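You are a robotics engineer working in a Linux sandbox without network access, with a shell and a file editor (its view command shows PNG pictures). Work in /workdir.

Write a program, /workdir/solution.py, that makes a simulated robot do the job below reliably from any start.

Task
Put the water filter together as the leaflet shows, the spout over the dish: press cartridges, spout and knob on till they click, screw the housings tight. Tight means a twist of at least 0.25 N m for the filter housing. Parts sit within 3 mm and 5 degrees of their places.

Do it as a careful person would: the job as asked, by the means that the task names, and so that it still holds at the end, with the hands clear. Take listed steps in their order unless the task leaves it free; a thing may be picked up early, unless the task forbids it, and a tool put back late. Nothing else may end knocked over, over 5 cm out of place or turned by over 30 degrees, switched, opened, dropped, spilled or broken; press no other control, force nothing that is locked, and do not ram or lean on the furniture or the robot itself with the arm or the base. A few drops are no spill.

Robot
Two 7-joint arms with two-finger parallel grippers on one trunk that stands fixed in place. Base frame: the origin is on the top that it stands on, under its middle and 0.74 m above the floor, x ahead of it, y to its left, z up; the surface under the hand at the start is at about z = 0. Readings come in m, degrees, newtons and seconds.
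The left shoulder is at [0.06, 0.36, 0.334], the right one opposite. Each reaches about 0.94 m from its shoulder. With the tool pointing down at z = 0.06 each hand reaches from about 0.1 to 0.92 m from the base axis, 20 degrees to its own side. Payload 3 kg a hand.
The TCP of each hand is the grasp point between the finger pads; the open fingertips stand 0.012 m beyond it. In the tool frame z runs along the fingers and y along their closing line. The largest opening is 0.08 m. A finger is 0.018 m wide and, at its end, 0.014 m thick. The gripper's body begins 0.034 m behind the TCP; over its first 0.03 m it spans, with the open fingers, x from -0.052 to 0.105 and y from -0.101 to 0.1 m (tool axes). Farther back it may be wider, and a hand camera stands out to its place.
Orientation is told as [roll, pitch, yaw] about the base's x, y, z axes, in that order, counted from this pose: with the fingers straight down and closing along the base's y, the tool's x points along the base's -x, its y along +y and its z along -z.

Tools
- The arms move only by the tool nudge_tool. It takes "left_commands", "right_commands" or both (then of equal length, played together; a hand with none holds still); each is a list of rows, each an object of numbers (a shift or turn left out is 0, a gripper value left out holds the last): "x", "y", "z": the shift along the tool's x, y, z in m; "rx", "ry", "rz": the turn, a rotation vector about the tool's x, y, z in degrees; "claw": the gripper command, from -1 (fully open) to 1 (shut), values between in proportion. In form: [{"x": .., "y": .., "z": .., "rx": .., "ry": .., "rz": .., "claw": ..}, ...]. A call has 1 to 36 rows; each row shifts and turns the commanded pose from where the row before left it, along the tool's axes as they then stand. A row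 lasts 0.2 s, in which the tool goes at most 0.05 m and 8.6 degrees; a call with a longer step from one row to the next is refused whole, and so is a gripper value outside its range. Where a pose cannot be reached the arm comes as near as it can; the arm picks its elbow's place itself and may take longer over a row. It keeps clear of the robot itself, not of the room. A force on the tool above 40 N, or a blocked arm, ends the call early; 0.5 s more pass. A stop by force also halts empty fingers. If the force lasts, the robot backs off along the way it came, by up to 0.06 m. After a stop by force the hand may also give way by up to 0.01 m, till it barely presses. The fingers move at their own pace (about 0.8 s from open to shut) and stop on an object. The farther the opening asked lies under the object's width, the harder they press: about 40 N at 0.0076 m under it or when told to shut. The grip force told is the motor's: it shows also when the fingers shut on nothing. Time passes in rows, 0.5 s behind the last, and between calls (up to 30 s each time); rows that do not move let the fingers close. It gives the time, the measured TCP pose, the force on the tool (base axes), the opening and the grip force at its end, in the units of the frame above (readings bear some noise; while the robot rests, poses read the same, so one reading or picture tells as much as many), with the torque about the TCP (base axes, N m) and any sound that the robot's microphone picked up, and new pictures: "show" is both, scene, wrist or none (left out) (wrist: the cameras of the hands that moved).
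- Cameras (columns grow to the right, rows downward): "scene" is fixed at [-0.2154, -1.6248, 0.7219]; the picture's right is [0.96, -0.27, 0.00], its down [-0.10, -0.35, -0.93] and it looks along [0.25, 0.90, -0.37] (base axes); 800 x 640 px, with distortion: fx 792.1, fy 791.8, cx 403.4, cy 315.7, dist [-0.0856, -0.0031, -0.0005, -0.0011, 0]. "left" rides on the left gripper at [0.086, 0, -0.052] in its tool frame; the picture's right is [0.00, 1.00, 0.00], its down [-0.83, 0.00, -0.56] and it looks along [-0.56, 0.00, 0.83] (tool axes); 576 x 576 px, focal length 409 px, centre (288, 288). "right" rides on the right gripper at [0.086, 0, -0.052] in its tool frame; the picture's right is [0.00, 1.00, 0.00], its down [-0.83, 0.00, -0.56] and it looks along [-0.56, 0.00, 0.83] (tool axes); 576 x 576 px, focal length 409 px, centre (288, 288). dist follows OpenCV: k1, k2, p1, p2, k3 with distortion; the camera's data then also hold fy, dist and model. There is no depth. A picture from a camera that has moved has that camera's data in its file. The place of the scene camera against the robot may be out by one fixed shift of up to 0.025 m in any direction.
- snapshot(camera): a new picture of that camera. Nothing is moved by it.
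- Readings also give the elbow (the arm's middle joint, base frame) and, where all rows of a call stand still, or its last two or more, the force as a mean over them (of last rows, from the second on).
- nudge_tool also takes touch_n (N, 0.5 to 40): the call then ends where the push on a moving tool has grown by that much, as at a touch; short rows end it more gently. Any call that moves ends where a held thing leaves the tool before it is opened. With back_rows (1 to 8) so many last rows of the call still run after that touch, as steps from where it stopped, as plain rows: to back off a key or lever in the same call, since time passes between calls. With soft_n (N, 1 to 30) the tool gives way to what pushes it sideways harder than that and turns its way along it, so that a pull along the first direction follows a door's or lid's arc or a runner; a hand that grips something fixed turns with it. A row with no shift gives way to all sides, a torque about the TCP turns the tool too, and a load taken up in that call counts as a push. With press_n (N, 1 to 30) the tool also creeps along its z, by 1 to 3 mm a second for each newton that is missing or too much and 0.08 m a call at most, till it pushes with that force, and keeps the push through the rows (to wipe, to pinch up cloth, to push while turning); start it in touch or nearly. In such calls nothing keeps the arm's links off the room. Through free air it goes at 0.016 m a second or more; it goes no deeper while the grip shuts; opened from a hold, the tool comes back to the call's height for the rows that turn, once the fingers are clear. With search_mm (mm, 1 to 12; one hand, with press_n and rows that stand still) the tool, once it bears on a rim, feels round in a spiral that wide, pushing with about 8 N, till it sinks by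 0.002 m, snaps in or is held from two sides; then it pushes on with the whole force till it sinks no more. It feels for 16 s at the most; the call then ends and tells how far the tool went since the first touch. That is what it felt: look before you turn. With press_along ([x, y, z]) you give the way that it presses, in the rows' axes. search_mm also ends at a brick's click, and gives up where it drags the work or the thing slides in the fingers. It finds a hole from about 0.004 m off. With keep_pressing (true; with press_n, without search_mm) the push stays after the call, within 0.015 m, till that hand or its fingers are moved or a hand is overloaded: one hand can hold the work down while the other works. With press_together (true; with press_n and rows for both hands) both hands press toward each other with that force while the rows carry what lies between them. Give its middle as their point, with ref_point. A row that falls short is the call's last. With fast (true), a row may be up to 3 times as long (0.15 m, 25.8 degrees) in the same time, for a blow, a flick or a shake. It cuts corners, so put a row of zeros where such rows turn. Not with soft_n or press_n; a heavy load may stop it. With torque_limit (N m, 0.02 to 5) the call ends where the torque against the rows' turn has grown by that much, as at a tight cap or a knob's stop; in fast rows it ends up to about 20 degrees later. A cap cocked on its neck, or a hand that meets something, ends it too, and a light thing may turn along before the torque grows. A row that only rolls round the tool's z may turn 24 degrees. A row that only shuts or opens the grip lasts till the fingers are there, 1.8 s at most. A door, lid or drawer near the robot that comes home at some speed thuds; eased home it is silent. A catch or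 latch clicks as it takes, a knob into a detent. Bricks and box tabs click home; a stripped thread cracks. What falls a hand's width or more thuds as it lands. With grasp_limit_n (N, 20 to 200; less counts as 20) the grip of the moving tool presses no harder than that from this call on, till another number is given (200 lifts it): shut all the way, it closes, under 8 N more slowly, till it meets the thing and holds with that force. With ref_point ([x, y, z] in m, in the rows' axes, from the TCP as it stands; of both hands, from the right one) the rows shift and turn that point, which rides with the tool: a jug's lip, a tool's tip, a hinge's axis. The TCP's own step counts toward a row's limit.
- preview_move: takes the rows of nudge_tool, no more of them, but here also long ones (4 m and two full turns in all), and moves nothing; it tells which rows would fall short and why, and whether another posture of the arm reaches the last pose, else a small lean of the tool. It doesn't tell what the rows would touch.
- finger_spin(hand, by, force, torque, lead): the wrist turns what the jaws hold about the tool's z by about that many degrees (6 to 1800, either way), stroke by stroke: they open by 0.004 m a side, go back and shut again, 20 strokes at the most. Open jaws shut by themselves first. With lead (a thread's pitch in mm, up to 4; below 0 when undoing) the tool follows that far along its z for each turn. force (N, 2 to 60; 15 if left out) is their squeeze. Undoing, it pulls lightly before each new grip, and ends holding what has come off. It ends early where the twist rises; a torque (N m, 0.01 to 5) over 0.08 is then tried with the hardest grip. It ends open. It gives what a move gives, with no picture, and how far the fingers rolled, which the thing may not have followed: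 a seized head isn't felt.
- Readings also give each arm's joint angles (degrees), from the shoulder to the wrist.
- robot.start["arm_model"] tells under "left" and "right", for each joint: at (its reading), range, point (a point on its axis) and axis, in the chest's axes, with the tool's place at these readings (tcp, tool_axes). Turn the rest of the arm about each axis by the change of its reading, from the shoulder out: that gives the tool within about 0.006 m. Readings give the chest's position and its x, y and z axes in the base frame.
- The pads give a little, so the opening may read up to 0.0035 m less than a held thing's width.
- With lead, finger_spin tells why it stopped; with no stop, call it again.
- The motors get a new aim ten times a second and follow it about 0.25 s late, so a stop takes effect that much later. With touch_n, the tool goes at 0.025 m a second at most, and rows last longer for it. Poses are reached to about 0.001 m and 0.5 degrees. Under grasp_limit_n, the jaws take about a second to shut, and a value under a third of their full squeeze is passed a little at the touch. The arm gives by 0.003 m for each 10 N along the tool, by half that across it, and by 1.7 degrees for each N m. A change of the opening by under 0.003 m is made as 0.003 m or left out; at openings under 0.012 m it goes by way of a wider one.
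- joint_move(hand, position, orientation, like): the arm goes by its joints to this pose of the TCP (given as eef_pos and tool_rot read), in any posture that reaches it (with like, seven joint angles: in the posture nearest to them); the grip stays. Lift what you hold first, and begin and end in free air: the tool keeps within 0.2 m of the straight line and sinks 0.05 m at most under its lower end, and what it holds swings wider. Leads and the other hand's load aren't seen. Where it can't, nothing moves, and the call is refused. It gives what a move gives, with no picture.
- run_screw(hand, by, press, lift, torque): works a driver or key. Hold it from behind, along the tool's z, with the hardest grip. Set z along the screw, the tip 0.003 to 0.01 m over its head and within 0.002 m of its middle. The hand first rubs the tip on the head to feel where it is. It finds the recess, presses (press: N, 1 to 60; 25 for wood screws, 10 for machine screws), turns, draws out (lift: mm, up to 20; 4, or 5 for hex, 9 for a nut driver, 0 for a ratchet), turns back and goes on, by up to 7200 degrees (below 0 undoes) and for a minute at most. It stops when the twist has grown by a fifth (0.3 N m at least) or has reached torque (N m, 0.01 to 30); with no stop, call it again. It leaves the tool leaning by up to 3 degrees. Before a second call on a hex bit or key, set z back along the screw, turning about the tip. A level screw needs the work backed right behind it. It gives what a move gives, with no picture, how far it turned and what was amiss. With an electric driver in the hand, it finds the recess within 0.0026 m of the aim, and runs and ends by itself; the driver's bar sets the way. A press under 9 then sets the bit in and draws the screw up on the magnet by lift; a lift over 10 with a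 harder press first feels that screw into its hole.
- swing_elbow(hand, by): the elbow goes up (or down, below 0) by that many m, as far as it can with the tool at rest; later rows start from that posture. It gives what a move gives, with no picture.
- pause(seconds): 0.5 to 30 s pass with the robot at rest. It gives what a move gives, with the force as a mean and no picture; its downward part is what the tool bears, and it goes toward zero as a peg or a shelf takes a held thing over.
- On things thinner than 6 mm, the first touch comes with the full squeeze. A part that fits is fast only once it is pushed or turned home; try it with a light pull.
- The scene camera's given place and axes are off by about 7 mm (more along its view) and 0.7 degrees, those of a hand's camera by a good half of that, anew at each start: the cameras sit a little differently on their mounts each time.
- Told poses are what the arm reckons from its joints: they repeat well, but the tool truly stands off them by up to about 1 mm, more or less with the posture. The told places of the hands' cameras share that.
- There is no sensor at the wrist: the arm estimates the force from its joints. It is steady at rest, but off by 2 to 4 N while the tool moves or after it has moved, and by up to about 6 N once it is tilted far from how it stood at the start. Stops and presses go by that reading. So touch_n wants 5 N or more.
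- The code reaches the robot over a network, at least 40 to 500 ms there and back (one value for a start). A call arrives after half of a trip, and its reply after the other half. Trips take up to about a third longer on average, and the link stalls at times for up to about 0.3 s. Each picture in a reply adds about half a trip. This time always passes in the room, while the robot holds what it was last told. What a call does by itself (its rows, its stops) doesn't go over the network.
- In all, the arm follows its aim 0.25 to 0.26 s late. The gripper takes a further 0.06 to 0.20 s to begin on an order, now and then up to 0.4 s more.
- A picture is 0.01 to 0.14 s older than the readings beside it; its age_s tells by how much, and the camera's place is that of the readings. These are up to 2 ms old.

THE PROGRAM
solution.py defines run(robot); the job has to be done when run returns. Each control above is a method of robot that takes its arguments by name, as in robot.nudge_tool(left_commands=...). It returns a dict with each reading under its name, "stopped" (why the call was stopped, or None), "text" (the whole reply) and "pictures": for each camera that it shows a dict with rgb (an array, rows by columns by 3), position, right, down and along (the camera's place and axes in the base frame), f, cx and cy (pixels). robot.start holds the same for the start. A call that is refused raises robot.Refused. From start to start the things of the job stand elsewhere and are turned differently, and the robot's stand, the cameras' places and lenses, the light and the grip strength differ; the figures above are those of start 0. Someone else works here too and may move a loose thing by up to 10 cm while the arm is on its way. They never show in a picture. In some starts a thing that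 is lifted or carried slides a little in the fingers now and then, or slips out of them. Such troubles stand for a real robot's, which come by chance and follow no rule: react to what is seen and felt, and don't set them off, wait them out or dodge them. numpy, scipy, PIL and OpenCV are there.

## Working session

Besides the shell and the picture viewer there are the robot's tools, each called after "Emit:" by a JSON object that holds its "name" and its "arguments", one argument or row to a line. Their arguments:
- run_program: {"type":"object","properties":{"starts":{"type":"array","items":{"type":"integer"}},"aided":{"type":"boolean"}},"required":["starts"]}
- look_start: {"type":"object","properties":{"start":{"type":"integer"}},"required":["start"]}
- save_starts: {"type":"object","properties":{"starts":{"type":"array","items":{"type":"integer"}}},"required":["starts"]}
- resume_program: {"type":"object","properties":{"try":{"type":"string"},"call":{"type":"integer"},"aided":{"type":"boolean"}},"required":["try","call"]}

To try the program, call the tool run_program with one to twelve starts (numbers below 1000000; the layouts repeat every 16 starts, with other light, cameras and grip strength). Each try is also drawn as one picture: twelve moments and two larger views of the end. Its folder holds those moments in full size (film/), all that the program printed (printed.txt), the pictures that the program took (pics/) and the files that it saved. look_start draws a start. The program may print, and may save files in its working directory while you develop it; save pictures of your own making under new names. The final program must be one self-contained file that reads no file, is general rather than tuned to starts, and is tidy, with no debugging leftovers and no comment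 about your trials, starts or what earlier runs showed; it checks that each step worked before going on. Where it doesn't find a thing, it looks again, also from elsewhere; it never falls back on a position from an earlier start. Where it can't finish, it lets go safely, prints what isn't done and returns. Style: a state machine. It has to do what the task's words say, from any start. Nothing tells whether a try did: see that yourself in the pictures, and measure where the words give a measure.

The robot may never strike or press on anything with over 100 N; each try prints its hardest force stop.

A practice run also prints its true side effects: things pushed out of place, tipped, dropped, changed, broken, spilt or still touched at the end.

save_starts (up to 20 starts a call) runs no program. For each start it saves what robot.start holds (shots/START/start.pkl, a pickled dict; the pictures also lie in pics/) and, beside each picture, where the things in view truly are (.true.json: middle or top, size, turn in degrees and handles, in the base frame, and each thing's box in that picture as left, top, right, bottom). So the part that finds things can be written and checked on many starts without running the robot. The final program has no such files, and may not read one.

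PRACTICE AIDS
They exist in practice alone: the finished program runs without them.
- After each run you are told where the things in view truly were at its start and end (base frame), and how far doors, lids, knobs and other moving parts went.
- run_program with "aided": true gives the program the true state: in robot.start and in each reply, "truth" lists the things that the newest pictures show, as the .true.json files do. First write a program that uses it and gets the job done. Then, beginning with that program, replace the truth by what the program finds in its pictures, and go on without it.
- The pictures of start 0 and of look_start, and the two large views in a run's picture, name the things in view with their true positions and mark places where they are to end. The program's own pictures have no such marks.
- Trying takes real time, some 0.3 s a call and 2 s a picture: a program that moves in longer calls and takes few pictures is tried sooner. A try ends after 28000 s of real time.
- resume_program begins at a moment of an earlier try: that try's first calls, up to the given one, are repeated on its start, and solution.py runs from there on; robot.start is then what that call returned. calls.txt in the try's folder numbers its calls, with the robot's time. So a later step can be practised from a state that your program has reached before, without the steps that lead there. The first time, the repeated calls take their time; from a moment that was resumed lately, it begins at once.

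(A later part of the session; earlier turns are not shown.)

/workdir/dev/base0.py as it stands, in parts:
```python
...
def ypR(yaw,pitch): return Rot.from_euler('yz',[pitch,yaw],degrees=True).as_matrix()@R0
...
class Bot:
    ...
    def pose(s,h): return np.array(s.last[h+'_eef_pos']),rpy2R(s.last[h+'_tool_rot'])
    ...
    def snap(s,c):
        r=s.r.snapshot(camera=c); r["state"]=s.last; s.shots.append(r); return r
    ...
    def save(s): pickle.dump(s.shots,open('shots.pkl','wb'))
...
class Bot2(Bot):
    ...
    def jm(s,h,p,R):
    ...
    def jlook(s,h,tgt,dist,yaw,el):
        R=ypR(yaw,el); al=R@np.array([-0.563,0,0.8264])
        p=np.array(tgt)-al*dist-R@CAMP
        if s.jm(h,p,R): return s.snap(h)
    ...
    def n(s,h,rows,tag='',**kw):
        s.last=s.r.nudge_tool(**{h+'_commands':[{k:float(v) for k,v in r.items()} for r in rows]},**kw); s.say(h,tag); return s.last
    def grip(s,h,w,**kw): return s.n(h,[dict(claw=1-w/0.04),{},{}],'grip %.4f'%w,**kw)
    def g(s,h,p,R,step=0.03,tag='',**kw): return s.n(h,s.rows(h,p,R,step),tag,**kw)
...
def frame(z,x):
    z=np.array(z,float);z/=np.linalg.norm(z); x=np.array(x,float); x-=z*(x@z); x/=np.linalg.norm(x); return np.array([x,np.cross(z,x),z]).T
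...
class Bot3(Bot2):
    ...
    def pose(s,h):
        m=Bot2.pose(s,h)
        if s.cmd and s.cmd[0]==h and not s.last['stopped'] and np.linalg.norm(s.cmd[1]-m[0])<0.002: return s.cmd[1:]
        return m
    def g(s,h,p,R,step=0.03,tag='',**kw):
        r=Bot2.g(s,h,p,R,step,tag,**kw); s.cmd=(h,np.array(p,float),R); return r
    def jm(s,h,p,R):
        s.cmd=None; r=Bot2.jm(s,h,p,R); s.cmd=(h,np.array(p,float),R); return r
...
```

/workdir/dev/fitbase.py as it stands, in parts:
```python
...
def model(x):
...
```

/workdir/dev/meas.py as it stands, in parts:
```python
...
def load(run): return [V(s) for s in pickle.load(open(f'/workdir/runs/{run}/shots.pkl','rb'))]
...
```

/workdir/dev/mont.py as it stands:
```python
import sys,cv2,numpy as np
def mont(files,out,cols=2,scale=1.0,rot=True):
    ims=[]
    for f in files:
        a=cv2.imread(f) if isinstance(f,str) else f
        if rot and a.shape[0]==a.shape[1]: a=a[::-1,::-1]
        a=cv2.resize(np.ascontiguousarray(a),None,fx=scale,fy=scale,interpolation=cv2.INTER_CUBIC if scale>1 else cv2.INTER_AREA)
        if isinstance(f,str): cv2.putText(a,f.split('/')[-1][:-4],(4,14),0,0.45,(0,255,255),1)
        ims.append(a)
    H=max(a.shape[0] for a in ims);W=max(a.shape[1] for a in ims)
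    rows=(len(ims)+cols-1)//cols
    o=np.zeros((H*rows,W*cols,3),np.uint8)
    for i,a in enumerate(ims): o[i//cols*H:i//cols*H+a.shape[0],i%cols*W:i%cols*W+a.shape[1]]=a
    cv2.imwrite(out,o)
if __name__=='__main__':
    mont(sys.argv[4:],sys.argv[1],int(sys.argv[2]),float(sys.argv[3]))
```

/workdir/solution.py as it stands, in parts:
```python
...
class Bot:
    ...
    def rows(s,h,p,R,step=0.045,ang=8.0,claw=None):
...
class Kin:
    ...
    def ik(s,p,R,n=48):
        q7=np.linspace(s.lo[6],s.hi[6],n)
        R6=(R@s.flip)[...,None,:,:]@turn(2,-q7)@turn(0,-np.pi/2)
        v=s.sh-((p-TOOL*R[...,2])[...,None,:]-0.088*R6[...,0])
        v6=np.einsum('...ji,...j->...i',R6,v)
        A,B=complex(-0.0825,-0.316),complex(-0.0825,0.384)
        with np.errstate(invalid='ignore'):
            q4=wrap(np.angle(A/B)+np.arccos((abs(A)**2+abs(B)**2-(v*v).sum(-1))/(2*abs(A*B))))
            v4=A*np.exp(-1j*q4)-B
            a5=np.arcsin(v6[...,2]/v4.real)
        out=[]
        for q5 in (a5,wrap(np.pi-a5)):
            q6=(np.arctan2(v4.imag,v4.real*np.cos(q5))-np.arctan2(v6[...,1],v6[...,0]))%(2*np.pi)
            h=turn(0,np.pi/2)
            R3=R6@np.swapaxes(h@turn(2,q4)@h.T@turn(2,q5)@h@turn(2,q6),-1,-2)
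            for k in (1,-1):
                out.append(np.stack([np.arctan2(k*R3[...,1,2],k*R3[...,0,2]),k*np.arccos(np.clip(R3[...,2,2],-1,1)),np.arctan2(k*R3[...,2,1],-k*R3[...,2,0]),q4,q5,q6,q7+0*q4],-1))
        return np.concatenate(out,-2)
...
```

Emit:
{"name": "resume_program", "arguments": {
  "try": "012_start2",
  "call": 214,
  "aided": true
}}

```text
start 2: the program ran to its end; ended at 439 s after 23 calls; force stops 0; side effects: wf spout is still touched; picture: runs/013_start2/film.png
truly, at the start (base frame, m): seal ring middle [0.295, 0.059, 0.004], turned -179.0 degrees; seal ring middle [0.207, 0.16, 0.004], turned -176.0 degrees; seal ring middle [0.285, -0.042, 0.004], turned 69.0 degrees; drip dish middle [0.227, -0.223, 0.01], turned 39.0 degrees; sediment cartridge middle [0.393, 0.419, 0.017], turned -68.0 degrees; filter housing middle [0.344, 0.264, 0.028], turned 43.0 degrees; carbon cartridge middle [0.492, 0.195, 0.017], turned 86.0 degrees; filter housing middle [0.192, 0.27, 0.028], turned 107.0 degrees; mineral cartridge middle [0.499, 0.04, 0.017], turned 158.0 degrees; filter housing middle [0.596, 0.344, 0.028], turned 89.0 degrees; spout middle [0.36, -0.396, 0.009], turned 144.0 degrees; tap knob middle [0.594, -0.237, 0.013], turned -81.0 degrees; leaflet middle [0.659, 0.042, 0.133], turned -88.0 degrees; spout rest middle [0.406, -0.293, 0.014], turned -91.0 degrees
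truly, at the end (base frame, m): seal ring middle [0.418, 0.084, 0.034], turned 179.0 degrees; seal ring middle [0.418, 0.169, 0.034], turned 117.0 degrees; seal ring middle [0.419, -0.001, 0.034], turned 69.0 degrees; drip dish middle [0.389, -0.072, 0.032], turned 39.0 degrees; filter housing middle [0.418, 0.17, 0.087], turned 81.0 degrees; carbon cartridge middle [0.492, 0.195, 0.017], turned 86.0 degrees; filter housing middle [0.192, 0.27, 0.028], turned 107.0 degrees; mineral cartridge middle [0.499, 0.04, 0.017], turned 158.0 degrees; filter housing middle [0.596, 0.344, 0.028], turned 89.0 degrees; spout middle [0.421, -0.072, 0.105], turned -90.0 degrees; tap knob middle [0.594, -0.237, 0.013], turned -81.0 degrees; leaflet middle [0.659, 0.042, 0.133], turned -88.0 degrees; spout rest middle [0.406, -0.293, 0.014], turned -91.0 degrees
': [0.0, 0.056]}, {'name': 'mineral cartridge', 'centre': [0.499, 0.04, 0.017], 'size': [0.034, 0.034, 0.085], 'yaw': 158.0, 'tilt': 90, 'foot_top_z': [0.0, 0.034]}, {'name': 'filter housing', 'centre': [0.596, 0.344, 0.028], 'size': [0.056, 0.056, 0.098], 'yaw': 89.0, 'tilt': 90, 'foot_top_z': [0.0, 0.056]}, {'name': 'spout', 'centre': [0.536, -0.419, 0.075], 'size': [0.026, 0.073, 0.15], 'yaw': -85.0, 'tilt': 0, 'foot_top_z': [0.0, 0.15]}, {'name': 'tap knob', 'centre': [0.594, -0.237, 0.013], 'size': [0.029, 0.029, 0.026], 'yaw': -81.0, 'tilt': 0, 'foot_top_z': [0.0, 0.026]}, {'name': 'spout rest', 'centre': [0.406, -0.293, 0.014], 'size': [0.07, 0.09, 0.028], 'yaw': -91.0, 'tilt': 0, 'foot_top_z': [0.0, 0.028]}]
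   grip 0.0300 t 407.0 p [0.5601, -0.4968, 0.2574] [0.1, 0.1, 90.0] w 0.0302 gf 0.0 F [0.0, 0.7, 0.7] T [-0.29, 0.09, -0.08] []
    t 410.0 p [0.5577, -0.4184, 0.2458] [-0.2, 0.0, 4.8] w 0.0302 gf 0.0 F [-1.8, 0.0, 0.4] T [0.14, -0.1, -0.17] []
    t 411.5 p [0.5575, -0.4183, 0.1659] [-0.1, 0.0, 5.1] w 0.0302 gf 0.0 F [-0.9, 0.3, -1.9] T [-0.17, -0.11, -0.25] []
    t 414.4 p [0.5576, -0.4182, 0.1259] [-0.1, 0.0, 5.1] w 0.0302 gf 0.0 F [-0.3, 1.1, -0.5] T [-0.04, -0.23, -0.1] []
   grip 0.0000 t 416.7 p [0.5575, -0.4181, 0.1259] [-0.1, 0.0, 5.1] w 0.0083 gf 35.9 F [-0.4, 1.4, -0.3] T [-0.04, -0.2, -0.1] []
    t 419.1 p [0.5573, -0.4187, 0.2558] [-0.1, 0.1, 5.1] w 0.0083 gf 35.7 F [-1.4, 0.2, 0.2] T [0.05, -0.18, -0.02] []
    t 423.1 p [0.4421, -0.0719, 0.2454] [0.2, 0.0, 0.1] w 0.0083 gf 35.6 F [0.4, 0.3, -1.6] T [-0.21, -0.14, 0.0] []
    t 424.4 p [0.4423, -0.0726, 0.1857] [0.3, -0.1, 0.2] w 0.0083 gf 36.5 F [0.3, -1.0, -1.6] T [-0.07, 0.22, 0.01] []
    t 429.1 p [0.4422, -0.0718, 0.1568] [0.2, 0.0, 0.1] w 0.0083 gf 36.1 F [0.7, 0.5, 0.0] T [-0.11, 0.23, -0.19] ["stopped in row 17 (right hand): the force on the tool changed by as much as was asked; the commanded pose now lies on the row's line, as far along as the tool got"]
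   press 10 t 431.6 p [0.443, -0.0718, 0.1563] [0.2, 0.1, 0.2] w 0.0083 gf 35.8 F [-0.9, 0.5, 10.3] T [-0.12, 0.28, -0.15] []
   press 15 t 433.7 p [0.4431, -0.071, 0.1566] [0.2, 0.0, 0.1] w 0.0083 gf 35.9 F [-0.9, -0.2, 13.8] T [-0.19, 0.17, -0.21] []
   press 20 t 435.7 p [0.4437, -0.0714, 0.1564] [0.3, 0.1, 0.1] w 0.0083 gf 36.5 F [-1.7, -0.3, 19.5] T [-0.14, 0.25, -0.21] []
   press 25 t 437.8 p [0.4427, -0.0718, 0.1553] [0.3, -0.1, 0.1] w 0.0083 gf 36.0 F [-10.7, -7.3, 30.2] T [0.09, -0.17, -0.21] ['heard: snap']
```

```bash
cd /workdir; cat dev/base0.py > solution.py; cat >> solution.py <<'EOF'
def run(robot):
    b=Bot3(robot); h='right'; B=np.array([0.41,0.030,0]); U=np.array([0,0,1.])
    b.last=robot.pause(seconds=0.5)
    b.grip(h,0.03); p,R=b.pose(h); b.g(h,p+[0,0,0.08],R); b.snap(h)
    R=ypR(-60,0); p=np.array([0.594,-0.237,0.017])
    b.g(h,[0.52,-0.3,0.3],R); b.g(h,[0.594,-0.3,0.25],R)
    R=ypR(90,0)@Rot.from_euler('y',0,degrees=True).as_matrix()
    R=frame([0,np.sin(np.radians(20)),-np.cos(np.radians(20))],[0,-1,0])
    b.grip(h,0.045); b.jm(h,p-R[:,2]*0.12,R); b.g(h,p-R[:,2]*0.05,R); b.snap(h); b.g(h,p,R,0.01,touch_n=6); b.grip(h,0); b.snap(h); b.g(h,p+[0,-0.03,0.1],R); b.snap(h)
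    t=B+[0.020,-0.158,0.047]
    b.g(h,t+[0,-0.05,0.07],R); b.g(h,t+[0,0,0.025],R); b.snap(h); b.g(h,t-[0,0,0.003],R,0.002,touch_n=6); b.snap(h)
    al=[float(x) for x in R.T@-U]
    for f in (10,15,20,25,30):
        b.cmd=None; r=b.n(h,[{}]*6,'press %d'%f,press_n=f,press_along=al)
        if 'snap' in r['text']: break
    b.snap(h); b.grip(h,0.045); p,R=b.pose(h); b.g(h,p-R[:,2]*0.08,R); b.snap(h); b.g(h,[0.35,-0.3,0.35],R)
    b.jlook(h,[0.62,0.04,0.1],0.25,0,-70); b.jlook(h,[0.43,-0.1,0.05],0.25,-60,0)
    b.save()
EOF
tail -3 runs/013_start2/calls.txt
```

```text
235 437.8 s nudge_tool
236 438.1 s snapshot
237 438.6 s snapshot
```

Emit:
{"name": "resume_program", "arguments": {
  "try": "013_start2",
  "call": 237
}}

```text
start 2: the program ran to its end; ended at 495 s after 32 calls; force stops 0; side effects: none; picture: runs/014_start2/film.png
truly, at the start (base frame, m): seal ring middle [0.295, 0.059, 0.004], turned -179.0 degrees; seal ring middle [0.207, 0.16, 0.004], turned -176.0 degrees; seal ring middle [0.285, -0.042, 0.004], turned 69.0 degrees; drip dish middle [0.227, -0.223, 0.01], turned 39.0 degrees; sediment cartridge middle [0.393, 0.419, 0.017], turned -68.0 degrees; filter housing middle [0.344, 0.264, 0.028], turned 43.0 degrees; carbon cartridge middle [0.492, 0.195, 0.017], turned 86.0 degrees; filter housing middle [0.192, 0.27, 0.028], turned 107.0 degrees; mineral cartridge middle [0.499, 0.04, 0.017], turned 158.0 degrees; filter housing middle [0.596, 0.344, 0.028], turned 89.0 degrees; spout middle [0.36, -0.396, 0.009], turned 144.0 degrees; tap knob middle [0.594, -0.237, 0.013], turned -81.0 degrees; leaflet middle [0.659, 0.042, 0.133], turned -88.0 degrees; spout rest middle [0.406, -0.293, 0.014], turned -91.0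 degrees
truly, at the end (base frame, m): seal ring middle [0.418, 0.084, 0.034], turned 179.0 degrees; seal ring middle [0.418, 0.169, 0.034], turned 117.0 degrees; seal ring middle [0.419, -0.001, 0.034], turned 69.0 degrees; drip dish middle [0.389, -0.072, 0.032], turned 39.0 degrees; filter housing middle [0.418, 0.17, 0.087], turned 81.0 degrees; carbon cartridge middle [0.492, 0.195, 0.017], turned 86.0 degrees; filter housing middle [0.192, 0.27, 0.028], turned 107.0 degrees; mineral cartridge middle [0.499, 0.04, 0.017], turned 158.0 degrees; filter housing middle [0.596, 0.344, 0.028], turned 89.0 degrees; spout middle [0.421, -0.072, 0.105], turned -90.0 degrees; tap knob middle [0.43, -0.128, 0.043], turned -79.0 degrees; leaflet middle [0.659, 0.042, 0.133], turned -88.0 degrees; spout rest middle [0.406, -0.293, 0.014], turned -91.0 degrees
, -0.18] []
    t 448.4 p [0.5949, -0.3003, 0.2503] [-0.5, -0.2, -60.0] w 0.0302 gf 0.0 F [-0.8, -0.6, 0.4] T [0.04, -0.17, -0.14] []
   grip 0.0450 t 450.0 p [0.5945, -0.3006, 0.2503] [-0.3, -0.2, -60.1] w 0.0454 gf 0.1 F [-0.8, -0.7, 0.5] T [0.05, -0.19, -0.13] []
right jm [ 0.594 -0.278  0.13 ] err [-0.1  0.3  0.2] [-0.1 -0.1  0.3] dq [-0.  0.  0. -0. -0.  0.  0.] dt 5.4 wall 2.8 None
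    t 456.8 p [0.5942, -0.2542, 0.0639] [0.2, -20.1, 89.7] w 0.0454 gf 0.2 F [-1.1, 1.9, 0.7] T [-0.39, -0.11, -0.18] []
    t 460.1 p [0.5936, -0.2371, 0.0172] [0.2, -20.1, 89.7] w 0.0454 gf 0.2 F [-0.8, 1.6, 0.1] T [-0.37, -0.22, 0.03] []
   grip 0.0000 t 462.0 p [0.5935, -0.2372, 0.0173] [0.2, -20.1, 89.7] w 0.0284 gf 36.5 F [-0.7, 1.6, 0.1] T [-0.36, -0.23, -0.03] []
    t 464.1 p [0.5935, -0.2677, 0.1169] [0.1, -20.1, 90.1] w 0.0284 gf 35.9 F [-1.3, 1.1, -0.2] T [-0.11, 0.02, -0.14] []
    t 466.9 p [0.4292, -0.1784, 0.1171] [0.0, -20.0, 90.1] w 0.0284 gf 35.7 F [-1.0, 1.2, -0.9] T [-0.01, -0.05, 0.11] []
    t 468.3 p [0.4301, -0.128, 0.0727] [0.0, -20.1, 90.1] w 0.0284 gf 36.5 F [-2.0, 1.2, 0.7] T [-0.29, -0.15, -0.21] []
    t 472.6 p [0.4302, -0.1283, 0.0486] [0.1, -20.1, 90.1] w 0.0284 gf 35.8 F [-3.0, 0.7, 3.1] T [-0.13, -0.13, -0.13] ["stopped in row 15 (right hand): the force on the tool changed by as much as was asked; the commanded pose now lies on the row's line, as far along as the tool got"]
   press 10 t 475.2 p [0.4304, -0.1285, 0.0485] [0.0, -20.2, 90.1] w 0.0284 gf 36.4 F [-5.3, 1.3, 10.8] T [-0.12, -0.13, -0.15] []
   press 15 t 477.2 p [0.4305, -0.1286, 0.0484] [0.0, -20.1, 90.1] w 0.0284 gf 35.8 F [-7.8, -1.3, 14.5] T [-0.13, -0.12, -0.13] []
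   press 20 t 479.2 p [0.4305, -0.1285, 0.0483] [0.0, -20.1, 90.1] w 0.0284 gf 35.7 F [-9.3, -1.3, 20.1] T [-0.14, -0.08, -0.15] []
   press 25 t 481.3 p [0.43, -0.1288, 0.0472] [0.0, -20.2, 90.1] w 0.0284 gf 35.9 F [-10.5, -0.6, 24.8] T [-0.15, -0.05, -0.19] ['heard: snap']
   grip 0.0450 t 483.9 p [0.4299, -0.1288, 0.0472] [0.0, -20.2, 90.0] w 0.0454 gf 0.0 F [-1.7, 2.3, -0.5] T [-0.13, -0.18, -0.11] []
    t 485.3 p [0.4299, -0.1556, 0.1144] [0.1, -20.2, 90.0] w 0.0454 gf 0.1 F [-1.2, 2.5, -0.1] T [-0.36, -0.06, -0.17] []
    t 488.8 p [0.3491, -0.2992, 0.3506] [0.0, -20.2, 90.0] w 0.0454 gf 0.1 F [-0.2, 2.5, -1.5] T [-0.23, -0.15, -0.1] []
refused it found no way there; nothing moved
right jm [ 0.403 -0.053  0.205] err [-0.4  0.3 -0.2] [-0.2  0.1  0.1] dq [-0. -0.  0.  0.  0. -0. -0.] dt 6.0 wall 2.8 None
```

```bash
cd /workdir; ls runs/014_start2/pics runs/013_start2/pics | grep png; python3 dev/mont.py v/a.png 4 0.6 runs/013_start2/pics/*right.png runs/014_start2/pics/*right.png; ls v | head -50
```

```text
257_right.png
259_scene.png
263_right.png
265_right.png
267_right.png
269_right.png
272_right.png
275_right.png
280_right.png
281_scene.png
283_scene.png
287_right.png
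293_right.png
297_right.png
299_right.png
302_right.png
304_right.png
309_right.png
312_right.png
317_right.png
a.png
b.png
sc0.png
sc1.png
sc2.png
sc3.png
```

View /workdir/v/a.png

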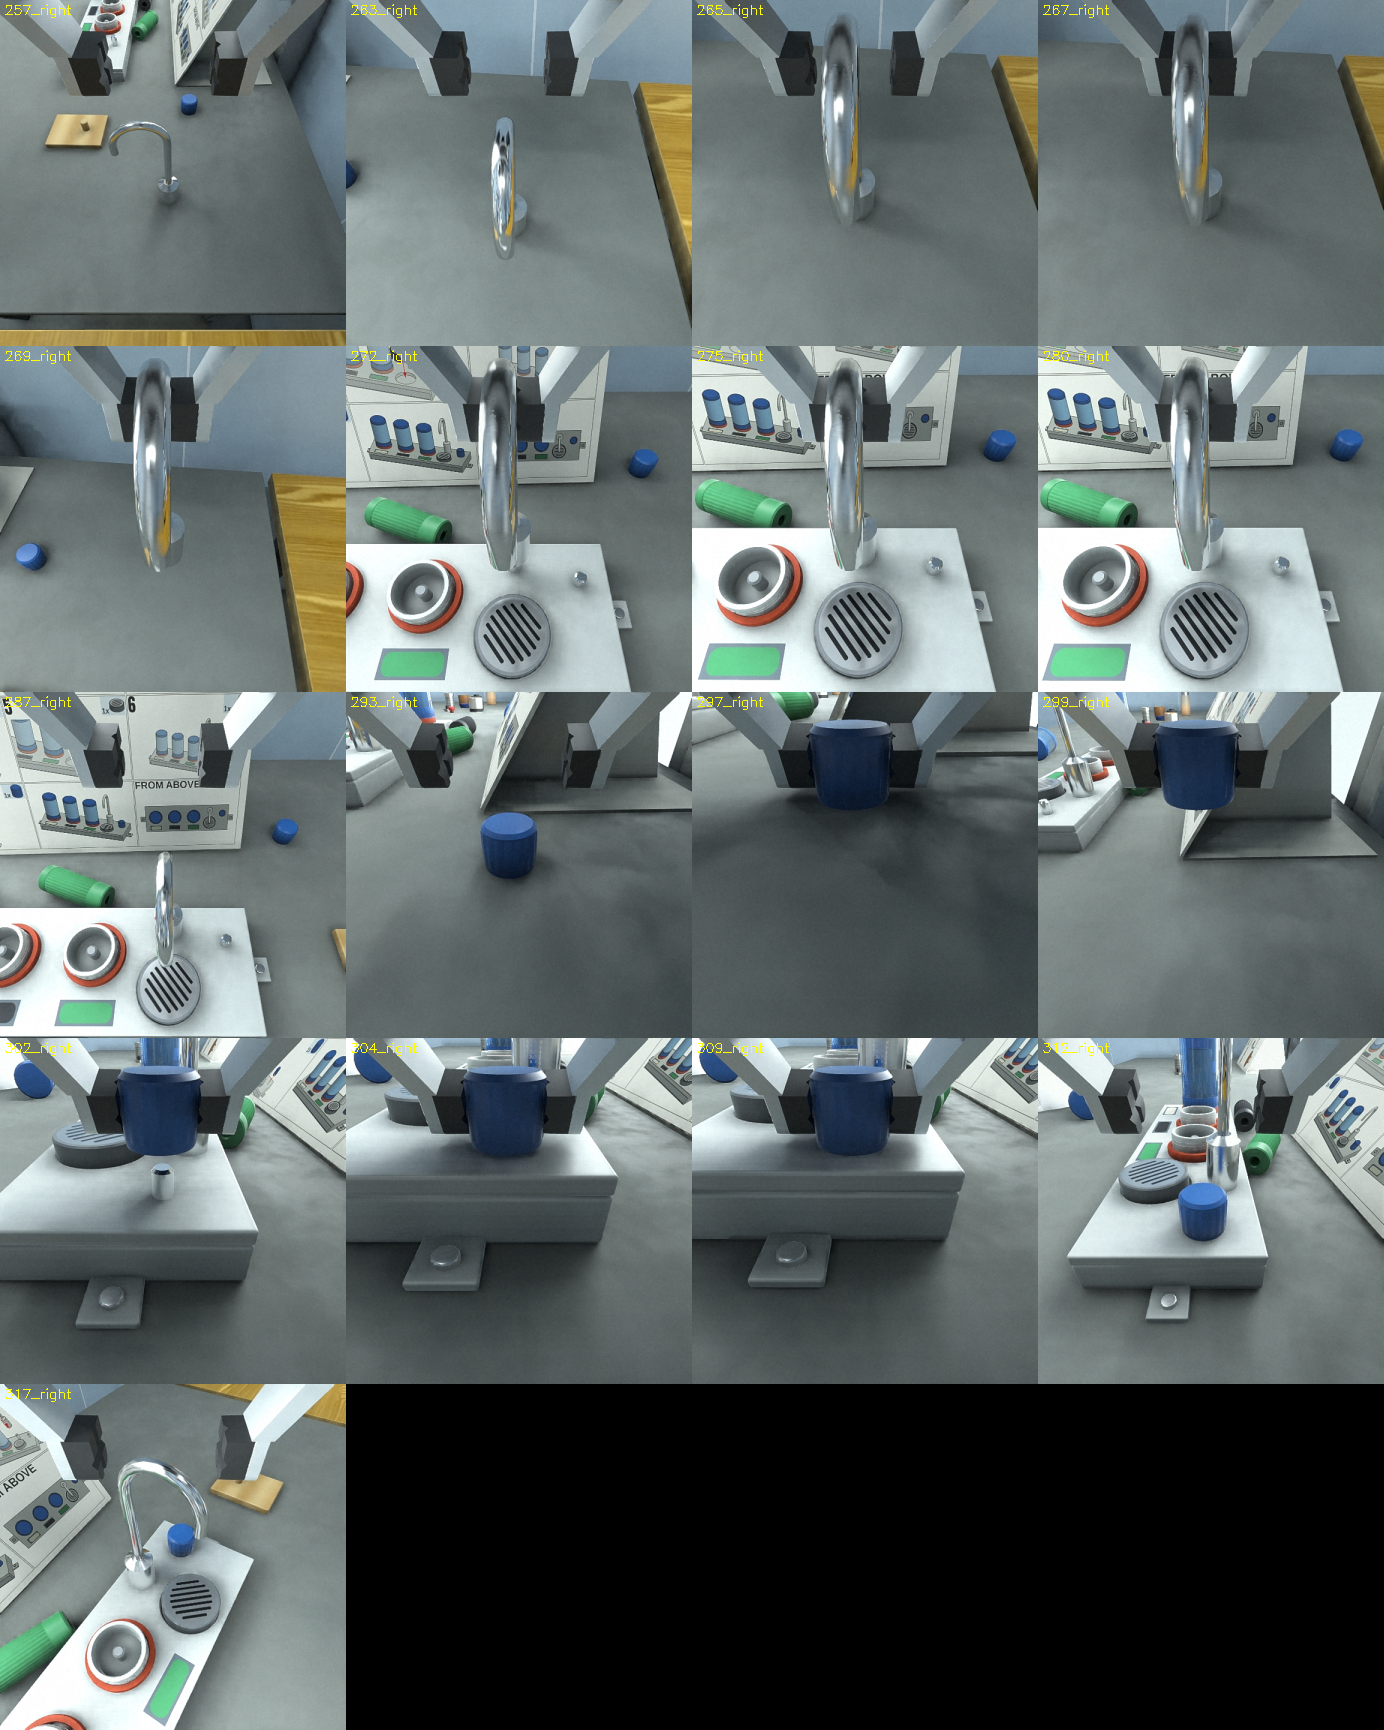

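```bash
cd /workdir
mkdir -p src; cat > src/10_geometry.py <<'EOF'
# ---------------------------------------------------------------------------
# Poses: 4 x 4 matrices in the base frame; leading axes hold whole batches.
# ---------------------------------------------------------------------------
UP = np.array([0.0, 0.0, 1.0])
TOOL_DOWN = np.diag([-1.0, 1.0, -1.0, 1.0])


def shift(x=0.0, y=0.0, z=0.0):
    offset = np.stack(np.broadcast_arrays(x, y, z), -1)
    pose = np.tile(np.eye(4), offset.shape[:-1] + (1, 1))
    pose[..., :3, 3] = offset
    return pose


def spin(axis, angle):
    """A turn about the x, y or z axis (0, 1, 2), in radians."""
    angle = np.asarray(angle, float)
    i, j = (axis + 1) % 3, (axis + 2) % 3
    pose = np.tile(np.eye(4), angle.shape + (1, 1))
    pose[..., i, i] = pose[..., j, j] = np.cos(angle)
    pose[..., j, i] = np.sin(angle)
    pose[..., i, j] = -np.sin(angle)
    return pose


def turn(axis, degrees):
    return spin(axis, np.radians(degrees))


def make_pose(place, rotation):
    pose = shift(*np.moveaxis(np.asarray(place, float), -1, 0))
    pose[..., :3, :3] = rotation
    return pose


def small_motion(six):
    """The pose that shifts by the first three numbers and turns by the last three."""
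    return make_pose(six[:3], Rotation.from_rotvec(six[3:]).as_matrix())


def invert(pose):
    back = np.swapaxes(pose[..., :3, :3], -1, -2)
    return make_pose(-(back @ pose[..., :3, 3:])[..., 0], back)


def carry(pose, points):
    return points @ np.swapaxes(pose[..., :3, :3], -1, -2) + pose[..., None, :3, 3]


def moved(pose, offset):
    return shift(*np.moveaxis(np.asarray(offset, float), -1, 0)) @ pose


def origin(pose):
    return pose[..., :3, 3]


def length(vector):
    return np.sqrt((vector * vector).sum(-1))


def unit(vector):
    return vector / np.maximum(length(vector), 1e-12)[..., None]


def wrap(angle):
    return (angle + np.pi) % (2 * np.pi) - np.pi


def turn_between(start, end):
    """The rotation vector from one pose to the other, in the axes of the first."""
    change = np.swapaxes(start[..., :3, :3], -1, -2) @ end[..., :3, :3]
    return Rotation.from_matrix(change.reshape(-1, 3, 3)).as_rotvec().reshape(change.shape[:-1])


def line(start, end, step=0.03, degrees=7.0):
    """Evenly spaced poses on the straight way, without the start."""
    rotation, offset = turn_between(start, end), origin(end) - origin(start)
    count = max(1, math.ceil(length(offset) / step), math.ceil(np.degrees(length(rotation)) / degrees))
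    share = np.arange(1, count + 1)[:, None] / count
    return make_pose(origin(start) + share * offset,
                     start[:3, :3] @ Rotation.from_rotvec(share * rotation).as_matrix())


def polyline(corners, step=0.03):
    return np.concatenate([line(a, b, step) for a, b in zip(corners, corners[1:])])


def grid(*axes):
    """Every combination of the given values, as one flat array for each axis."""
    return [a.ravel() for a in np.meshgrid(*axes, indexing="ij")]
EOF
cat > src/20_kinematics.py <<'EOF'
# ---------------------------------------------------------------------------
# Kinematics of one arm.
# ---------------------------------------------------------------------------
class Chain:
    """Forward and inverse kinematics. Postures are seven joint angles in radians."""

    LINKS = [shift(a) @ turn(0, twist) @ shift(z=d) for a, d, twist in (
        (0, 0, 0), (0, 0, -90), (0, 0.316, 90), (0.0825, 0, 90), (-0.0825, 0.384, -90), (0, 0, 90), (0.088, 0, 90))]
    TOOL = shift(z=0.207) @ turn(2, 180)
    ZERO = np.radians([0, 0, 0, 0, 0, 180, 0])

    def __init__(self, model, chest):
        self.shoulder = np.array(model["point"][0]) + chest
        side = np.sign(model["axis"][0][2])
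        self.sign = np.array([side, 1, side, -1, side, -1, side])
        ends = self.posture(np.array(model["range"]).T)
        self.low, self.high = ends.min(0), ends.max(0)

    def posture(self, readings):
        return np.radians(readings) * self.sign + self.ZERO

    def readings(self, posture):
        return np.degrees((posture - self.ZERO) * self.sign)

    def frames(self, posture):
        """The poses of the seven links and of the tool."""
        joints = spin(2, posture)
        frames = [shift(*self.shoulder)]
        for i, link in enumerate(self.LINKS):
            frames.append(frames[-1] @ link @ joints[..., i, :, :])
        return np.stack(frames[1:] + [frames[-1] @ self.TOOL], -3)

    def tool(self, posture):
        return self.frames(posture)[..., -1, :, :]

    def slack(self, posture):
        """How far the joint that is nearest to its end stands from it, in degrees."""
        gap = np.minimum(posture - self.low, self.high - posture).min(-1)
        return np.degrees(np.nan_to_num(gap, nan=-1.0))

    def strain(self, posture):
        """Small for relaxed postures, infinite for those out of range."""
        share = (2 * posture - self.low - self.high) / (self.high - self.low)
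        strain = (share ** 2 * [1, 0.3, 2, 0.2, 1, 0.2, 0.3]).sum(-1)
        strain += 50 * (np.maximum(np.abs(share) - 0.8, 0) ** 2).sum(-1)
        strain += 20 * np.maximum(posture[..., 3] + 0.9, 0) ** 2
        return np.where((self.slack(posture) > 3) & (posture[..., 3] < -0.6), strain, np.inf)

    def solve(self, pose, samples=40):
        """Postures that reach the pose, for evenly spaced angles of the last joint (nan where none)."""
        last = np.linspace(self.low[6], self.high[6], samples + 2)[1:-1]
        wrist = (pose @ invert(self.TOOL))[..., None, :, :] @ spin(2, -last) @ invert(self.LINKS[6])
        reach = np.einsum("...ji,...j->...i", wrist[..., :3, :3], self.shoulder - origin(wrist))
        upper, fore = complex(-0.0825, -0.316), complex(-0.0825, 0.384)
        with np.errstate(invalid="ignore"):
            cosine = (abs(upper) ** 2 + abs(fore) ** 2 - length(reach) ** 2) / (2 * abs(upper * fore))
            elbow = wrap(np.angle(upper / fore) + np.arccos(cosine))
            span = upper * np.exp(-1j * elbow) - fore
            roll = np.arcsin(reach[..., 2] / span.real)
        postures = []
        for fifth in (roll, wrap(np.pi - roll)):
            sixth = np.arctan2(span.imag, span.real * np.cos(fifth)) - np.arctan2(reach[..., 1], reach[..., 0])
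            lower = (self.LINKS[3] @ spin(2, elbow) @ self.LINKS[4] @ spin(2, fifth) @ self.LINKS[5] @ spin(2, sixth))
            ball = wrist[..., :3, :3] @ np.swapaxes(lower[..., :3, :3], -1, -2)
            for way in (1, -1):
                postures.append(np.stack(np.broadcast_arrays(
                    np.arctan2(way * ball[..., 1, 2], way * ball[..., 0, 2]),
                    way * np.arccos(np.clip(ball[..., 2, 2], -1, 1)),
                    np.arctan2(way * ball[..., 2, 1], -way * ball[..., 2, 0]),
                    elbow, fifth, sixth % (2 * np.pi), last), -1))
        return np.concatenate(postures, -2)

    def follow(self, posture, poses):
        """The postures along a row of poses when the joints move as little as they can (nan where they fail)."""
        trail = []
        for goal in np.moveaxis(poses, -3, 0):
            for _ in range(2):
                frames = self.frames(posture)
                tool, axes = frames[..., -1, :, :], frames[..., :7, :3, 2]
                twist = np.cross(tool[..., :3, :3], goal[..., :3, :3], axis=-2).sum(-1) / 2
                error = np.concatenate([origin(goal) - origin(tool), twist], -1)
                levers = origin(tool)[..., None, :] - origin(frames)[..., :7, :]
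                effect = np.concatenate([np.cross(axes, levers), axes], -1)
                square = np.swapaxes(effect, -1, -2) @ effect + 1e-5 * np.eye(6)
                posture = posture + np.clip((effect @ np.linalg.solve(square, error[..., None]))[..., 0], -0.4, 0.4)
            trail.append(np.where(length(error)[..., None] < 0.03, posture, np.nan))
        return np.stack(trail, -2)
EOF
cat > src/00_head.py <<'EOF'
"""Puts a three-stage water filter together with two arms."""
import itertools
import math
from dataclasses import dataclass, field

import cv2
import numpy as np
from scipy.ndimage import map_coordinates
from scipy.spatial.transform import Rotation
EOF
cat > dev/survey0.py <<'EOF'
import pickle, time
CAM=make_pose([0.086,0,-0.052],np.array([[0,1,0],[-0.8264,0,-0.563],[-0.563,0,0.8264]]).T)
def campose(at,yaw,lean):
    R=(turn(2,yaw)@turn(1,34.3-lean)@TOOL_DOWN)[:3,:3]
    return make_pose(np.array(at)-R@CAM[:3,3],R)
def run(robot):
    S={'last':robot.start}; shots=[]
    K={h:Chain(robot.start['arm_model'][h],np.array(robot.start['chest position'])) for h in('left','right')}
    def pose(h): return make_pose(S['last'][h+'_eef_pos'],Rotation.from_euler('xyz',S['last'][h+'_tool_rot'],degrees=True).as_matrix())@TOOL_DOWN
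    def post(h): return K[h].posture(np.array(S['last'][h+'_joint angles']))
    def go(h,T,show=None):
        a=pose(h); P=line(a,T,0.045,8); pred=K[h].follow(post(h),P)[-1]; rows=[]
        for b in P:
            d=(invert(a)@b)[:3,3]; w=np.degrees(turn_between(a,b)); a=b
            rows.append(dict(zip(('x','y','z','rx','ry','rz'),map(float,[*d,*w]))))
        S['last']=r=robot.nudge_tool(**{h+'_commands':rows},**({'show':show} if show else {}))
        print(h,'rows',len(rows),'dq',np.degrees(post(h)-pred).round(1),'q',np.degrees(post(h)).round(),'err',((pose(h)-T)[:3,3]*1000).round(1),r['stopped'],'REACH' if 'out of reach' in r['text'] else '')
        return r
    for h in K: go(h,moved(pose(h),[0,0,0.46-pose(h)[2,3]]))
    park=lambda s: shift(0.25,s*0.72,0.46)@turn(2,s*50)@TOOL_DOWN
    go('right',park(-1))
    for h,s in(('left',1),('right',-1)):
        for x,y,z,yaw,lean in((0.30,0.62,0.50,40,-8),(0.45,0.36,0.52,0,0),(0.38,0.22,0.50,-10,-18),(0.27,0.08,0.48,-60,0),(0.42,0.06,0.52,-90,0),(0.38,-0.10,0.50,-20,0),(0.40,0.0,0.50,40,0)):
            r=go(h,campose((x,s*y,z),s*yaw,lean)); p=robot.snapshot(camera=h); p['state']=r; shots.append(p)
        go(h,moved(campose((0.45,s*0.36,0.52),0,0),[0,0,0])); go(h,park(s))
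    pickle.dump(shots,open('shots.pkl','wb'))
    pickle.dump(robot.start,open('start.pkl','wb'))
EOF
cat src/00_head.py src/10_geometry.py src/20_kinematics.py dev/survey0.py > solution.py
python3 - <<'EOF'
import pickle,sys
sys.path.insert(0,'/workdir')
from solution import *
np.set_printoptions(precision=3,suppress=True,linewidth=170)
st=pickle.load(open('/workdir/shots/2/start.pkl','rb')); print([k for k in st])
for h,s in (('left',1),('right',-1)):
    K=Chain(st['arm_model'][h],np.array(st['chest position'])); q=K.posture(np.array(st[h+'_joint angles'])); T=K.tool(q); print(T[:3,3],st[h+'_eef_pos'],np.degrees(K.low),np.degrees(K.high))
    Q=K.solve(T); ok=np.isfinite(K.strain(Q)); print(ok.sum(),np.abs(K.tool(Q[ok])-T).max())
    for x,y,z,yaw,lean in((0.30,0.62,0.50,40,-8),(0.45,0.36,0.52,0,0),(0.38,0.22,0.50,-10,-18),(0.27,0.08,0.48,-60,0),(0.42,0.06,0.52,-90,0),(0.38,-0.10,0.50,-20,0),(0.40,0.0,0.50,40,0)):
        G=campose((x,s*y,z),s*yaw,lean); tr=K.follow(q,line(K.tool(q),G)); q=tr[-1]; print(G[:3,3],np.degrees(q).round(),K.slack(tr).min())
EOF
```

```text
['stopped', 'text', 'clock', 'left_eef_pos', 'left_tool_rot', 'left_force', 'left_wrist_torque', 'left_width', 'left_grasp_force', 'left_joint angles', 'left_elbow', 'right_eef_pos', 'right_tool_rot', 'right_force', 'right_wrist_torque', 'right_width', 'right_grasp_force', 'right_joint angles', 'right_elbow', 'chest position', 'chest axes', 'pictures', 'arm_model']
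[0.555 0.375 0.276] [0.555, 0.3754, 0.2757] [-164.  -99. -164. -174. -164.    1. -119.] [164.  99. 164.  -6. 164. 213. 209.]
25 1.1815080469166576e-15
[0.322 0.638 0.404] [  23.   -3.   21. -111.    4.   65.    4.] 40.76090518130693
[0.492 0.36  0.429] [   2.    0.   -2. -102.    0.   68.   -0.] 60.12536493978562
[0.391 0.218 0.4  ] [  -7.   -1.  -11. -111.   -8.   58.   -9.] 57.49220062095672
[0.291 0.044 0.389] [ -25.   -8.  -29. -116.    1.   75.    7.] 57.95084893184332
[0.42  0.018 0.429] [-25.   6. -29. -97.  23.  74.  36.] 62.302985451873646
[ 0.419 -0.114  0.409] [-32.  32. -23. -64.  -8.  65. -36.] 57.60552069289282
[0.432 0.027 0.409] [ -17.   -5.  -13. -115.  -33.   95.  -62.] 57.3286370953515
[ 0.694 -0.361  0.275] [0.6944, -0.3599, 0.2754] [-164.  -99. -164. -174. -164.    1. -209.] [164.  99. 164.  -6. 164. 213. 119.]
19 4.165504746689308e-16
[ 0.322 -0.638  0.404] [ -22.   -3.  -22. -111.   -4.   65.   -4.] 57.95967885633209
[ 0.492 -0.36   0.429] [  -1.    0.    1. -102.   -0.   68.    0.] 60.1261639505387
[ 0.391 -0.218  0.4  ] [   8.   -1.   10. -111.    8.   58.    9.] 57.493482146864366
[ 0.291 -0.044  0.389] [  26.   -8.   28. -116.   -1.   75.   -7.] 57.95052946180691
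[ 0.42  -0.018  0.429] [ 26.   6.  28. -97. -23.  74. -36.] 62.30420687642806
[0.419 0.114 0.409] [ 32.  32.  22. -64.   8.  65.  36.] 57.59617982321064
[ 0.432 -0.027  0.409] [  17.   -5.   12. -115.   33.   95.   62.] 57.28897588975154
```

Emit:
{"name": "run_program", "arguments": {
  "starts": [16,17],
  "aided": true
}}

```text
start 16: the program ran to its end; ended at 51 s after 35 calls; force stops 0; side effects: none; picture: runs/015_start16/film.png
truly, at the start (base frame, m): seal ring middle [0.191, -0.5, 0.004], turned -36.0 degrees; seal ring middle [0.212, -0.297, 0.004], turned -8.0 degrees; drip dish middle [0.302, -0.499, 0.01], turned -41.0 degrees; sediment cartridge middle [0.461, 0.128, 0.017], turned -101.0 degrees; filter housing middle [0.082, 0.22, 0.028], turned -9.0 degrees; carbon cartridge middle [0.325, 0.126, 0.017], turned 12.0 degrees; mineral cartridge middle [0.327, 0.322, 0.017], turned 171.0 degrees; filter housing middle [0.504, 0.273, 0.028], turned -45.0 degrees; spout middle [0.419, -0.09, 0.075], turned -102.0 degrees; tap knob middle [0.267, -0.135, 0.013], turned 117.0 degrees; leaflet middle [0.619, -0.11, 0.133], turned -90.0 degrees; spout rest middle [0.35, -0.4, 0.014], turned -90.0 degrees
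truly, at the end (base frame, m): seal ring middle [0.104, -0.149, 0.004], turned -34.0 degrees; seal ring middle [0.191, -0.5, 0.004], turned -36.0 degrees; seal ring middle [0.212, -0.297, 0.004], turned -8.0 degrees; drip dish middle [0.302, -0.499, 0.01], turned -41.0 degrees; sediment cartridge middle [0.461, 0.128, 0.017], turned -101.0 degrees; filter housing middle [0.082, 0.22, 0.028], turned -9.0 degrees; carbon cartridge middle [0.325, 0.126, 0.017], turned 12.0 degrees; filter housing middle [0.142, 0.055, 0.028], turned -158.0 degrees; mineral cartridge middle [0.327, 0.322, 0.017], turned 171.0 degrees; filter housing middle [0.504, 0.273, 0.028], turned -45.0 degrees; spout middle [0.419, -0.09, 0.075], turned -102.0 degrees; tap knob middle [0.267, -0.135, 0.013], turned 117.0 degrees
. -27.] err [-0.5  0.4  0.3] None 
right rows 4 dq [-0.  -0.1 -0.1  0.  -0.1 -0.1  0. ] q [   2.  -26.    4. -126.    2.  100.    5.] err [-0.6 -0.4  0.5] None 
right rows 11 dq [-0.5  0.3  0.7  0.2  0.2 -0.  -0.1] q [ -26.  -32.  -28. -127.  -15.   98.    2.] err [1.9 0.4 0.6] None 
left rows 14 dq [ 1.8  0.3 -1.8  0.3 -0.3 -0.1  0.3] q [  10.   -4.   34. -111.    4.   65.    3.] err [ 1.5 -0.5  0.7] None 
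left rows 8 dq [ 1.1  0.2 -1.  -0.1  0.2 -0.1 -0.1] q [ -10.    0.   10. -102.    0.   68.   -0.] err [-0.1  1.5 -1.8] None 
left rows 4 dq [ 0.4 -0.1 -0.5 -0.1 -0.   0.1  0.1] q [ -19.   -1.    1. -111.   -8.   59.   -9.] err [-0.5 -0.2 -0.1] None 
left rows 7 dq [ 0.5 -0.  -0.5 -0.   0.1  0.1  0. ] q [ -37.   -7.  -18. -116.    2.   75.    6.] err [-0.3 -0.4 -0.3] None 
left rows 4 dq [ 0.4  0.3 -0.3  0.4  0.1 -0.3  0.2] q [-36.   6. -18. -97.  22.  74.  37.] err [1.1 0.  0.2] None 
left rows 9 dq [-2.8 -0.2  4.1  0.  -1.4 -0.4  0.9] q [-42.  30.  -8. -64. -13.  64. -32.] err [-0.5  0.6 -0.2] None 
left rows 8 dq [ 0.7 -0.1 -0.9 -0.2 -0.5  0.4  0.2] q [ -31.   -5.    1. -115.  -32.   96.  -62.] err [-0.5 -1.9 -0.6] None 
left rows 8 dq [ 1.9  0.2 -1.8  0.3  0.  -0.1  0.2] q [ -16.    0.   16. -102.    0.   68.    0.] err [0.7 0.9 0.3] None 
left rows 10 dq [-1.2 -1.   0.6 -0.   1.  -0.5 -0.8] q [   9.  -39.   39. -126.   24.   94.  -10.] err [-1.3 -0.8  1.2] None 
right rows 6 dq [-0.3 -0.   0.1  0.1  0.2  0.1 -0. ] q [ -19.   -4.  -25. -111.   -4.   66.   -4.] err [-0.7 -0.8  0. ] None 
right rows 8 dq [-0.2 -0.2  0.5 -0.2 -0.1 -0.2 -0.4] q [   2.   -0.   -2. -102.   -0.   68.   -0.] err [-2.  2.  0.] None 
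right rows 4 dq [-0.3  0.2 -0.   0.2  0.2  0.1  0.4] q [  11.   -1.    7. -111.    8.   59.   10.] err [ 1.4 -0.6 -0.7] None 
right rows 7 dq [ 0.   0.   0.1  0.2 -0.2 -0.1 -0.5] q [  29.   -7.   25. -116.   -1.   75.   -7.] err [-0.6  0.5  0.8] None 
right rows 4 dq [-0.1  0.2 -0.1  0.1  0.2 -0.2  0.4] q [ 29.   6.  25. -97. -22.  74. -36.] err [ 0.6 -1.  -0.4] None 
right rows 9 dq [ 0.1 -0.5 -0.2 -0.5 -0.1  0.4 -0.2] q [ 34.  31.  19. -64.   9.  65.  35.] err [-0.5 -0.6  1. ] None 
right rows 8 dq [0.  0.2 0.1 0.1 0.1 0.  0. ] q [  20.   -5.    9. -115.   33.   95.   62.] err [ 0.   1.4 -0.5] None 
right rows 8 dq [-0.8  0.2  0.6  0.3  0.3 -0.2 -0.5] q [   6.    0.   -7. -102.    0.   68.   -0.] err [ 0.6 -0.7  0.4] None 
right rows 10 dq [ 0.9 -0.5 -0.4  0.  -0.6 -0.1  0.7] q [ -18.  -35.  -33. -127.  -18.   97.    5.] err [0.8 0.9 1.8] None

start 17: the program ran to its end; ended at 49 s after 35 calls; force stops 0; side effects: none; picture: runs/015_start17/film.png
truly, at the start (base frame, m): seal ring middle [0.292, 0.124, 0.004], turned 83.0 degrees; seal ring middle [0.121, 0.112, 0.004], turned 1.0 degrees; seal ring middle [0.157, 0.012, 0.004], turned -34.0 degrees; drip dish middle [0.188, -0.243, 0.01], turned -17.0 degrees; sediment cartridge middle [0.362, 0.441, 0.017], turned -44.0 degrees; filter housing middle [0.539, 0.434, 0.028], turned 37.0 degrees; carbon cartridge middle [0.532, 0.186, 0.017], turned 49.0 degrees; filter housing middle [0.231, 0.337, 0.028], turned -122.0 degrees; mineral cartridge middle [0.513, 0.118, 0.017], turned -173.0 degrees; filter housing middle [0.407, 0.317, 0.028], turned 147.0 degrees; spout middle [0.441, -0.259, 0.016], turned 103.0 degrees; tap knob middle [0.274, 0.018, 0.013], turned 118.0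 degrees; leaflet middle [0.669, 0.04, 0.133], turned -90.0 degrees; spout rest middle [0.342, -0.31, 0.014], turned -76.0 degrees
truly, at the end (base frame, m): seal ring middle [0.292, 0.124, 0.004], turned 83.0 degrees; seal ring middle [0.121, 0.112, 0.004], turned 1.0 degrees; seal ring middle [0.157, 0.012, 0.004], turned -34.0 degrees; drip dish middle [0.188, -0.243, 0.01], turned -17.0 degrees; sediment cartridge middle [0.362, 0.441, 0.017], turned -44.0 degrees; filter housing middle [0.539, 0.434, 0.028], turned 37.0 degrees; carbon cartridge middle [0.532, 0.186, 0.017], turned 49.0 degrees; filter housing middle [0.231, 0.337, 0.028], turned -122.0 degrees; mineral cartridge middle [0.513, 0.118, 0.017], turned -173.0 degrees; filter housing middle [0.407, 0.317, 0.028], turned 147.0 degrees; spout middle [0.441, -0.259, 0.016], turned 103.0 degrees; tap knob middle [0.274, 0.018, 0.013], turned 118.0 degrees
rr [-0.3 -0.1  0. ] None 
right rows 3 dq [-0.2 -0.2  0.3 -0.1  0.   0.  -0. ] q [  19.   -8.    6. -109.    1.  101.   24.] err [-0.8 -0.2  0.4] None 
right rows 15 dq [-0.2  0.6  0.   0.4  0.5 -0.3 -0.6] q [ -13.  -36.  -37. -126.  -21.   95.    7.] err [ 0.2 -0.9  0.5] None 
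left rows 8 dq [-0.3  0.   0.2  0.1  0.1  0.   0. ] q [  25.   -3.   19. -111.    4.   66.    4.] err [0.3 0.3 0.2] None 
left rows 8 dq [-0.2 -0.1  0.3 -0.   0.   0.1  0.2] q [   3.    0.   -3. -102.    0.   68.    0.] err [-0.1  1.1 -0.1] None 
left rows 4 dq [-0.1  0.3  0.1  0.3 -0.1 -0.1 -0.1] q [  -6.   -1.  -12. -111.   -8.   58.   -9.] err [ 1.  -1.4  0.3] None 
left rows 7 dq [-0.2 -0.1  0.2 -0.2  0.1  0.1  0.2] q [ -24.   -8.  -30. -116.    0.   75.    8.] err [-0.6  0.2 -0.5] None 
left rows 4 dq [-0.   0.2  0.3  0.3 -0.1 -0.4 -0.3] q [-24.   6. -30. -96.  23.  74.  36.] err [1.3 1.2 0.7] None 
left rows 9 dq [-0.4  0.1  0.4  0.1  0.  -0.   0.2] q [-32.  32. -23. -64.  -7.  65. -36.] err [-0.4 -0.8 -0.4] None 
left rows 8 dq [-0.4 -0.1  0.4 -0.2 -0.   0.   0.1] q [ -16.   -5.  -13. -115.  -33.   95.  -62.] err [-0.8 -0.4 -0.5] None 
left rows 8 dq [ 0.3 -0.2 -0.2 -0.1 -0.2 -0.1 -0.1] q [  -3.   -0.    3. -102.   -0.   68.   -0.] err [-1.1  0.5  0.9] None 
left rows 10 dq [ 0.8  0.4 -0.6  0.  -0.2  0.3  0.5] q [  24.  -33.   30. -127.   16.   98.   -3.] err [0.5 1.  0.4] None 
right rows 6 dq [-1.1  0.3  1.1  0.   0.1 -0.1 -0.2] q [  -3.   -4.  -40. -111.   -5.   65.   -3.] err [ 0.5  0.4 -0.5] None 
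right rows 8 dq [-1.7  0.2  1.4  0.5  0.1 -0.2  0.2] q [  16.    0.  -16. -102.    0.   68.    0.] err [ 1.  -2.8  1. ] None 
right rows 4 dq [-0.7 -0.2  0.7 -0.1 -0.1  0.3 -0.1] q [  25.   -1.   -6. -111.    8.   59.    9.] err [-0.2  0.1 -0.3] None 
right rows 7 dq [-0.8  0.1  0.7  0.2  0.2 -0.2 -0.3] q [  42.   -7.   13. -116.   -2.   75.   -6.] err [-0.4  0.5  0.3] None 
right rows 4 dq [-0.6  0.2  0.6  0.2  0.  -0.   0.5] q [ 41.   6.  12. -97. -22.  75. -37.] err [ 0.3  0.2 -0.2] None 
right rows 9 dq [ 2.9  0.1 -4.2  0.5  1.7 -0.6 -0.8] q [ 45.  31.   3. -63.  16.  63.  31.] err [-0.6  0.5  0.5] None 
right rows 8 dq [-1.1 -0.1  1.  -0.4  0.4  0.4 -0.4] q [  36.   -5.   -6. -115.   32.   96.   62.] err [-0.1 -0.7 -0.9] None 
right rows 8 dq [-2.3  0.4  2.4  0.9 -0.2 -0.4 -0.1] q [  21.    0.  -20. -101.   -0.   68.   -0.] err [2.1 0.5 2.6] None 
right rows 10 dq [ 2.8 -1.4 -1.6  0.3 -1.7 -0.9  1.4] q [  -3.  -42.  -43. -126.  -27.   92.   13.] err [ 0.  -1.1 -0.1] None
```

```bash
cd /workdir; ls runs/015_start16/pics | grep png | head -20; python3 dev/mont.py v/a.png 5 0.65 runs/015_start16/pics/*_left.png runs/015_start16/pics/*_right.png
```

```text
000_left.png
000_right.png
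000_scene.png
006_left.png
009_left.png
011_left.png
013_left.png
016_left.png
018_left.png
021_left.png
026_right.png
028_right.png
030_right.png
033_right.png
035_right.png
037_right.png
040_right.png
```

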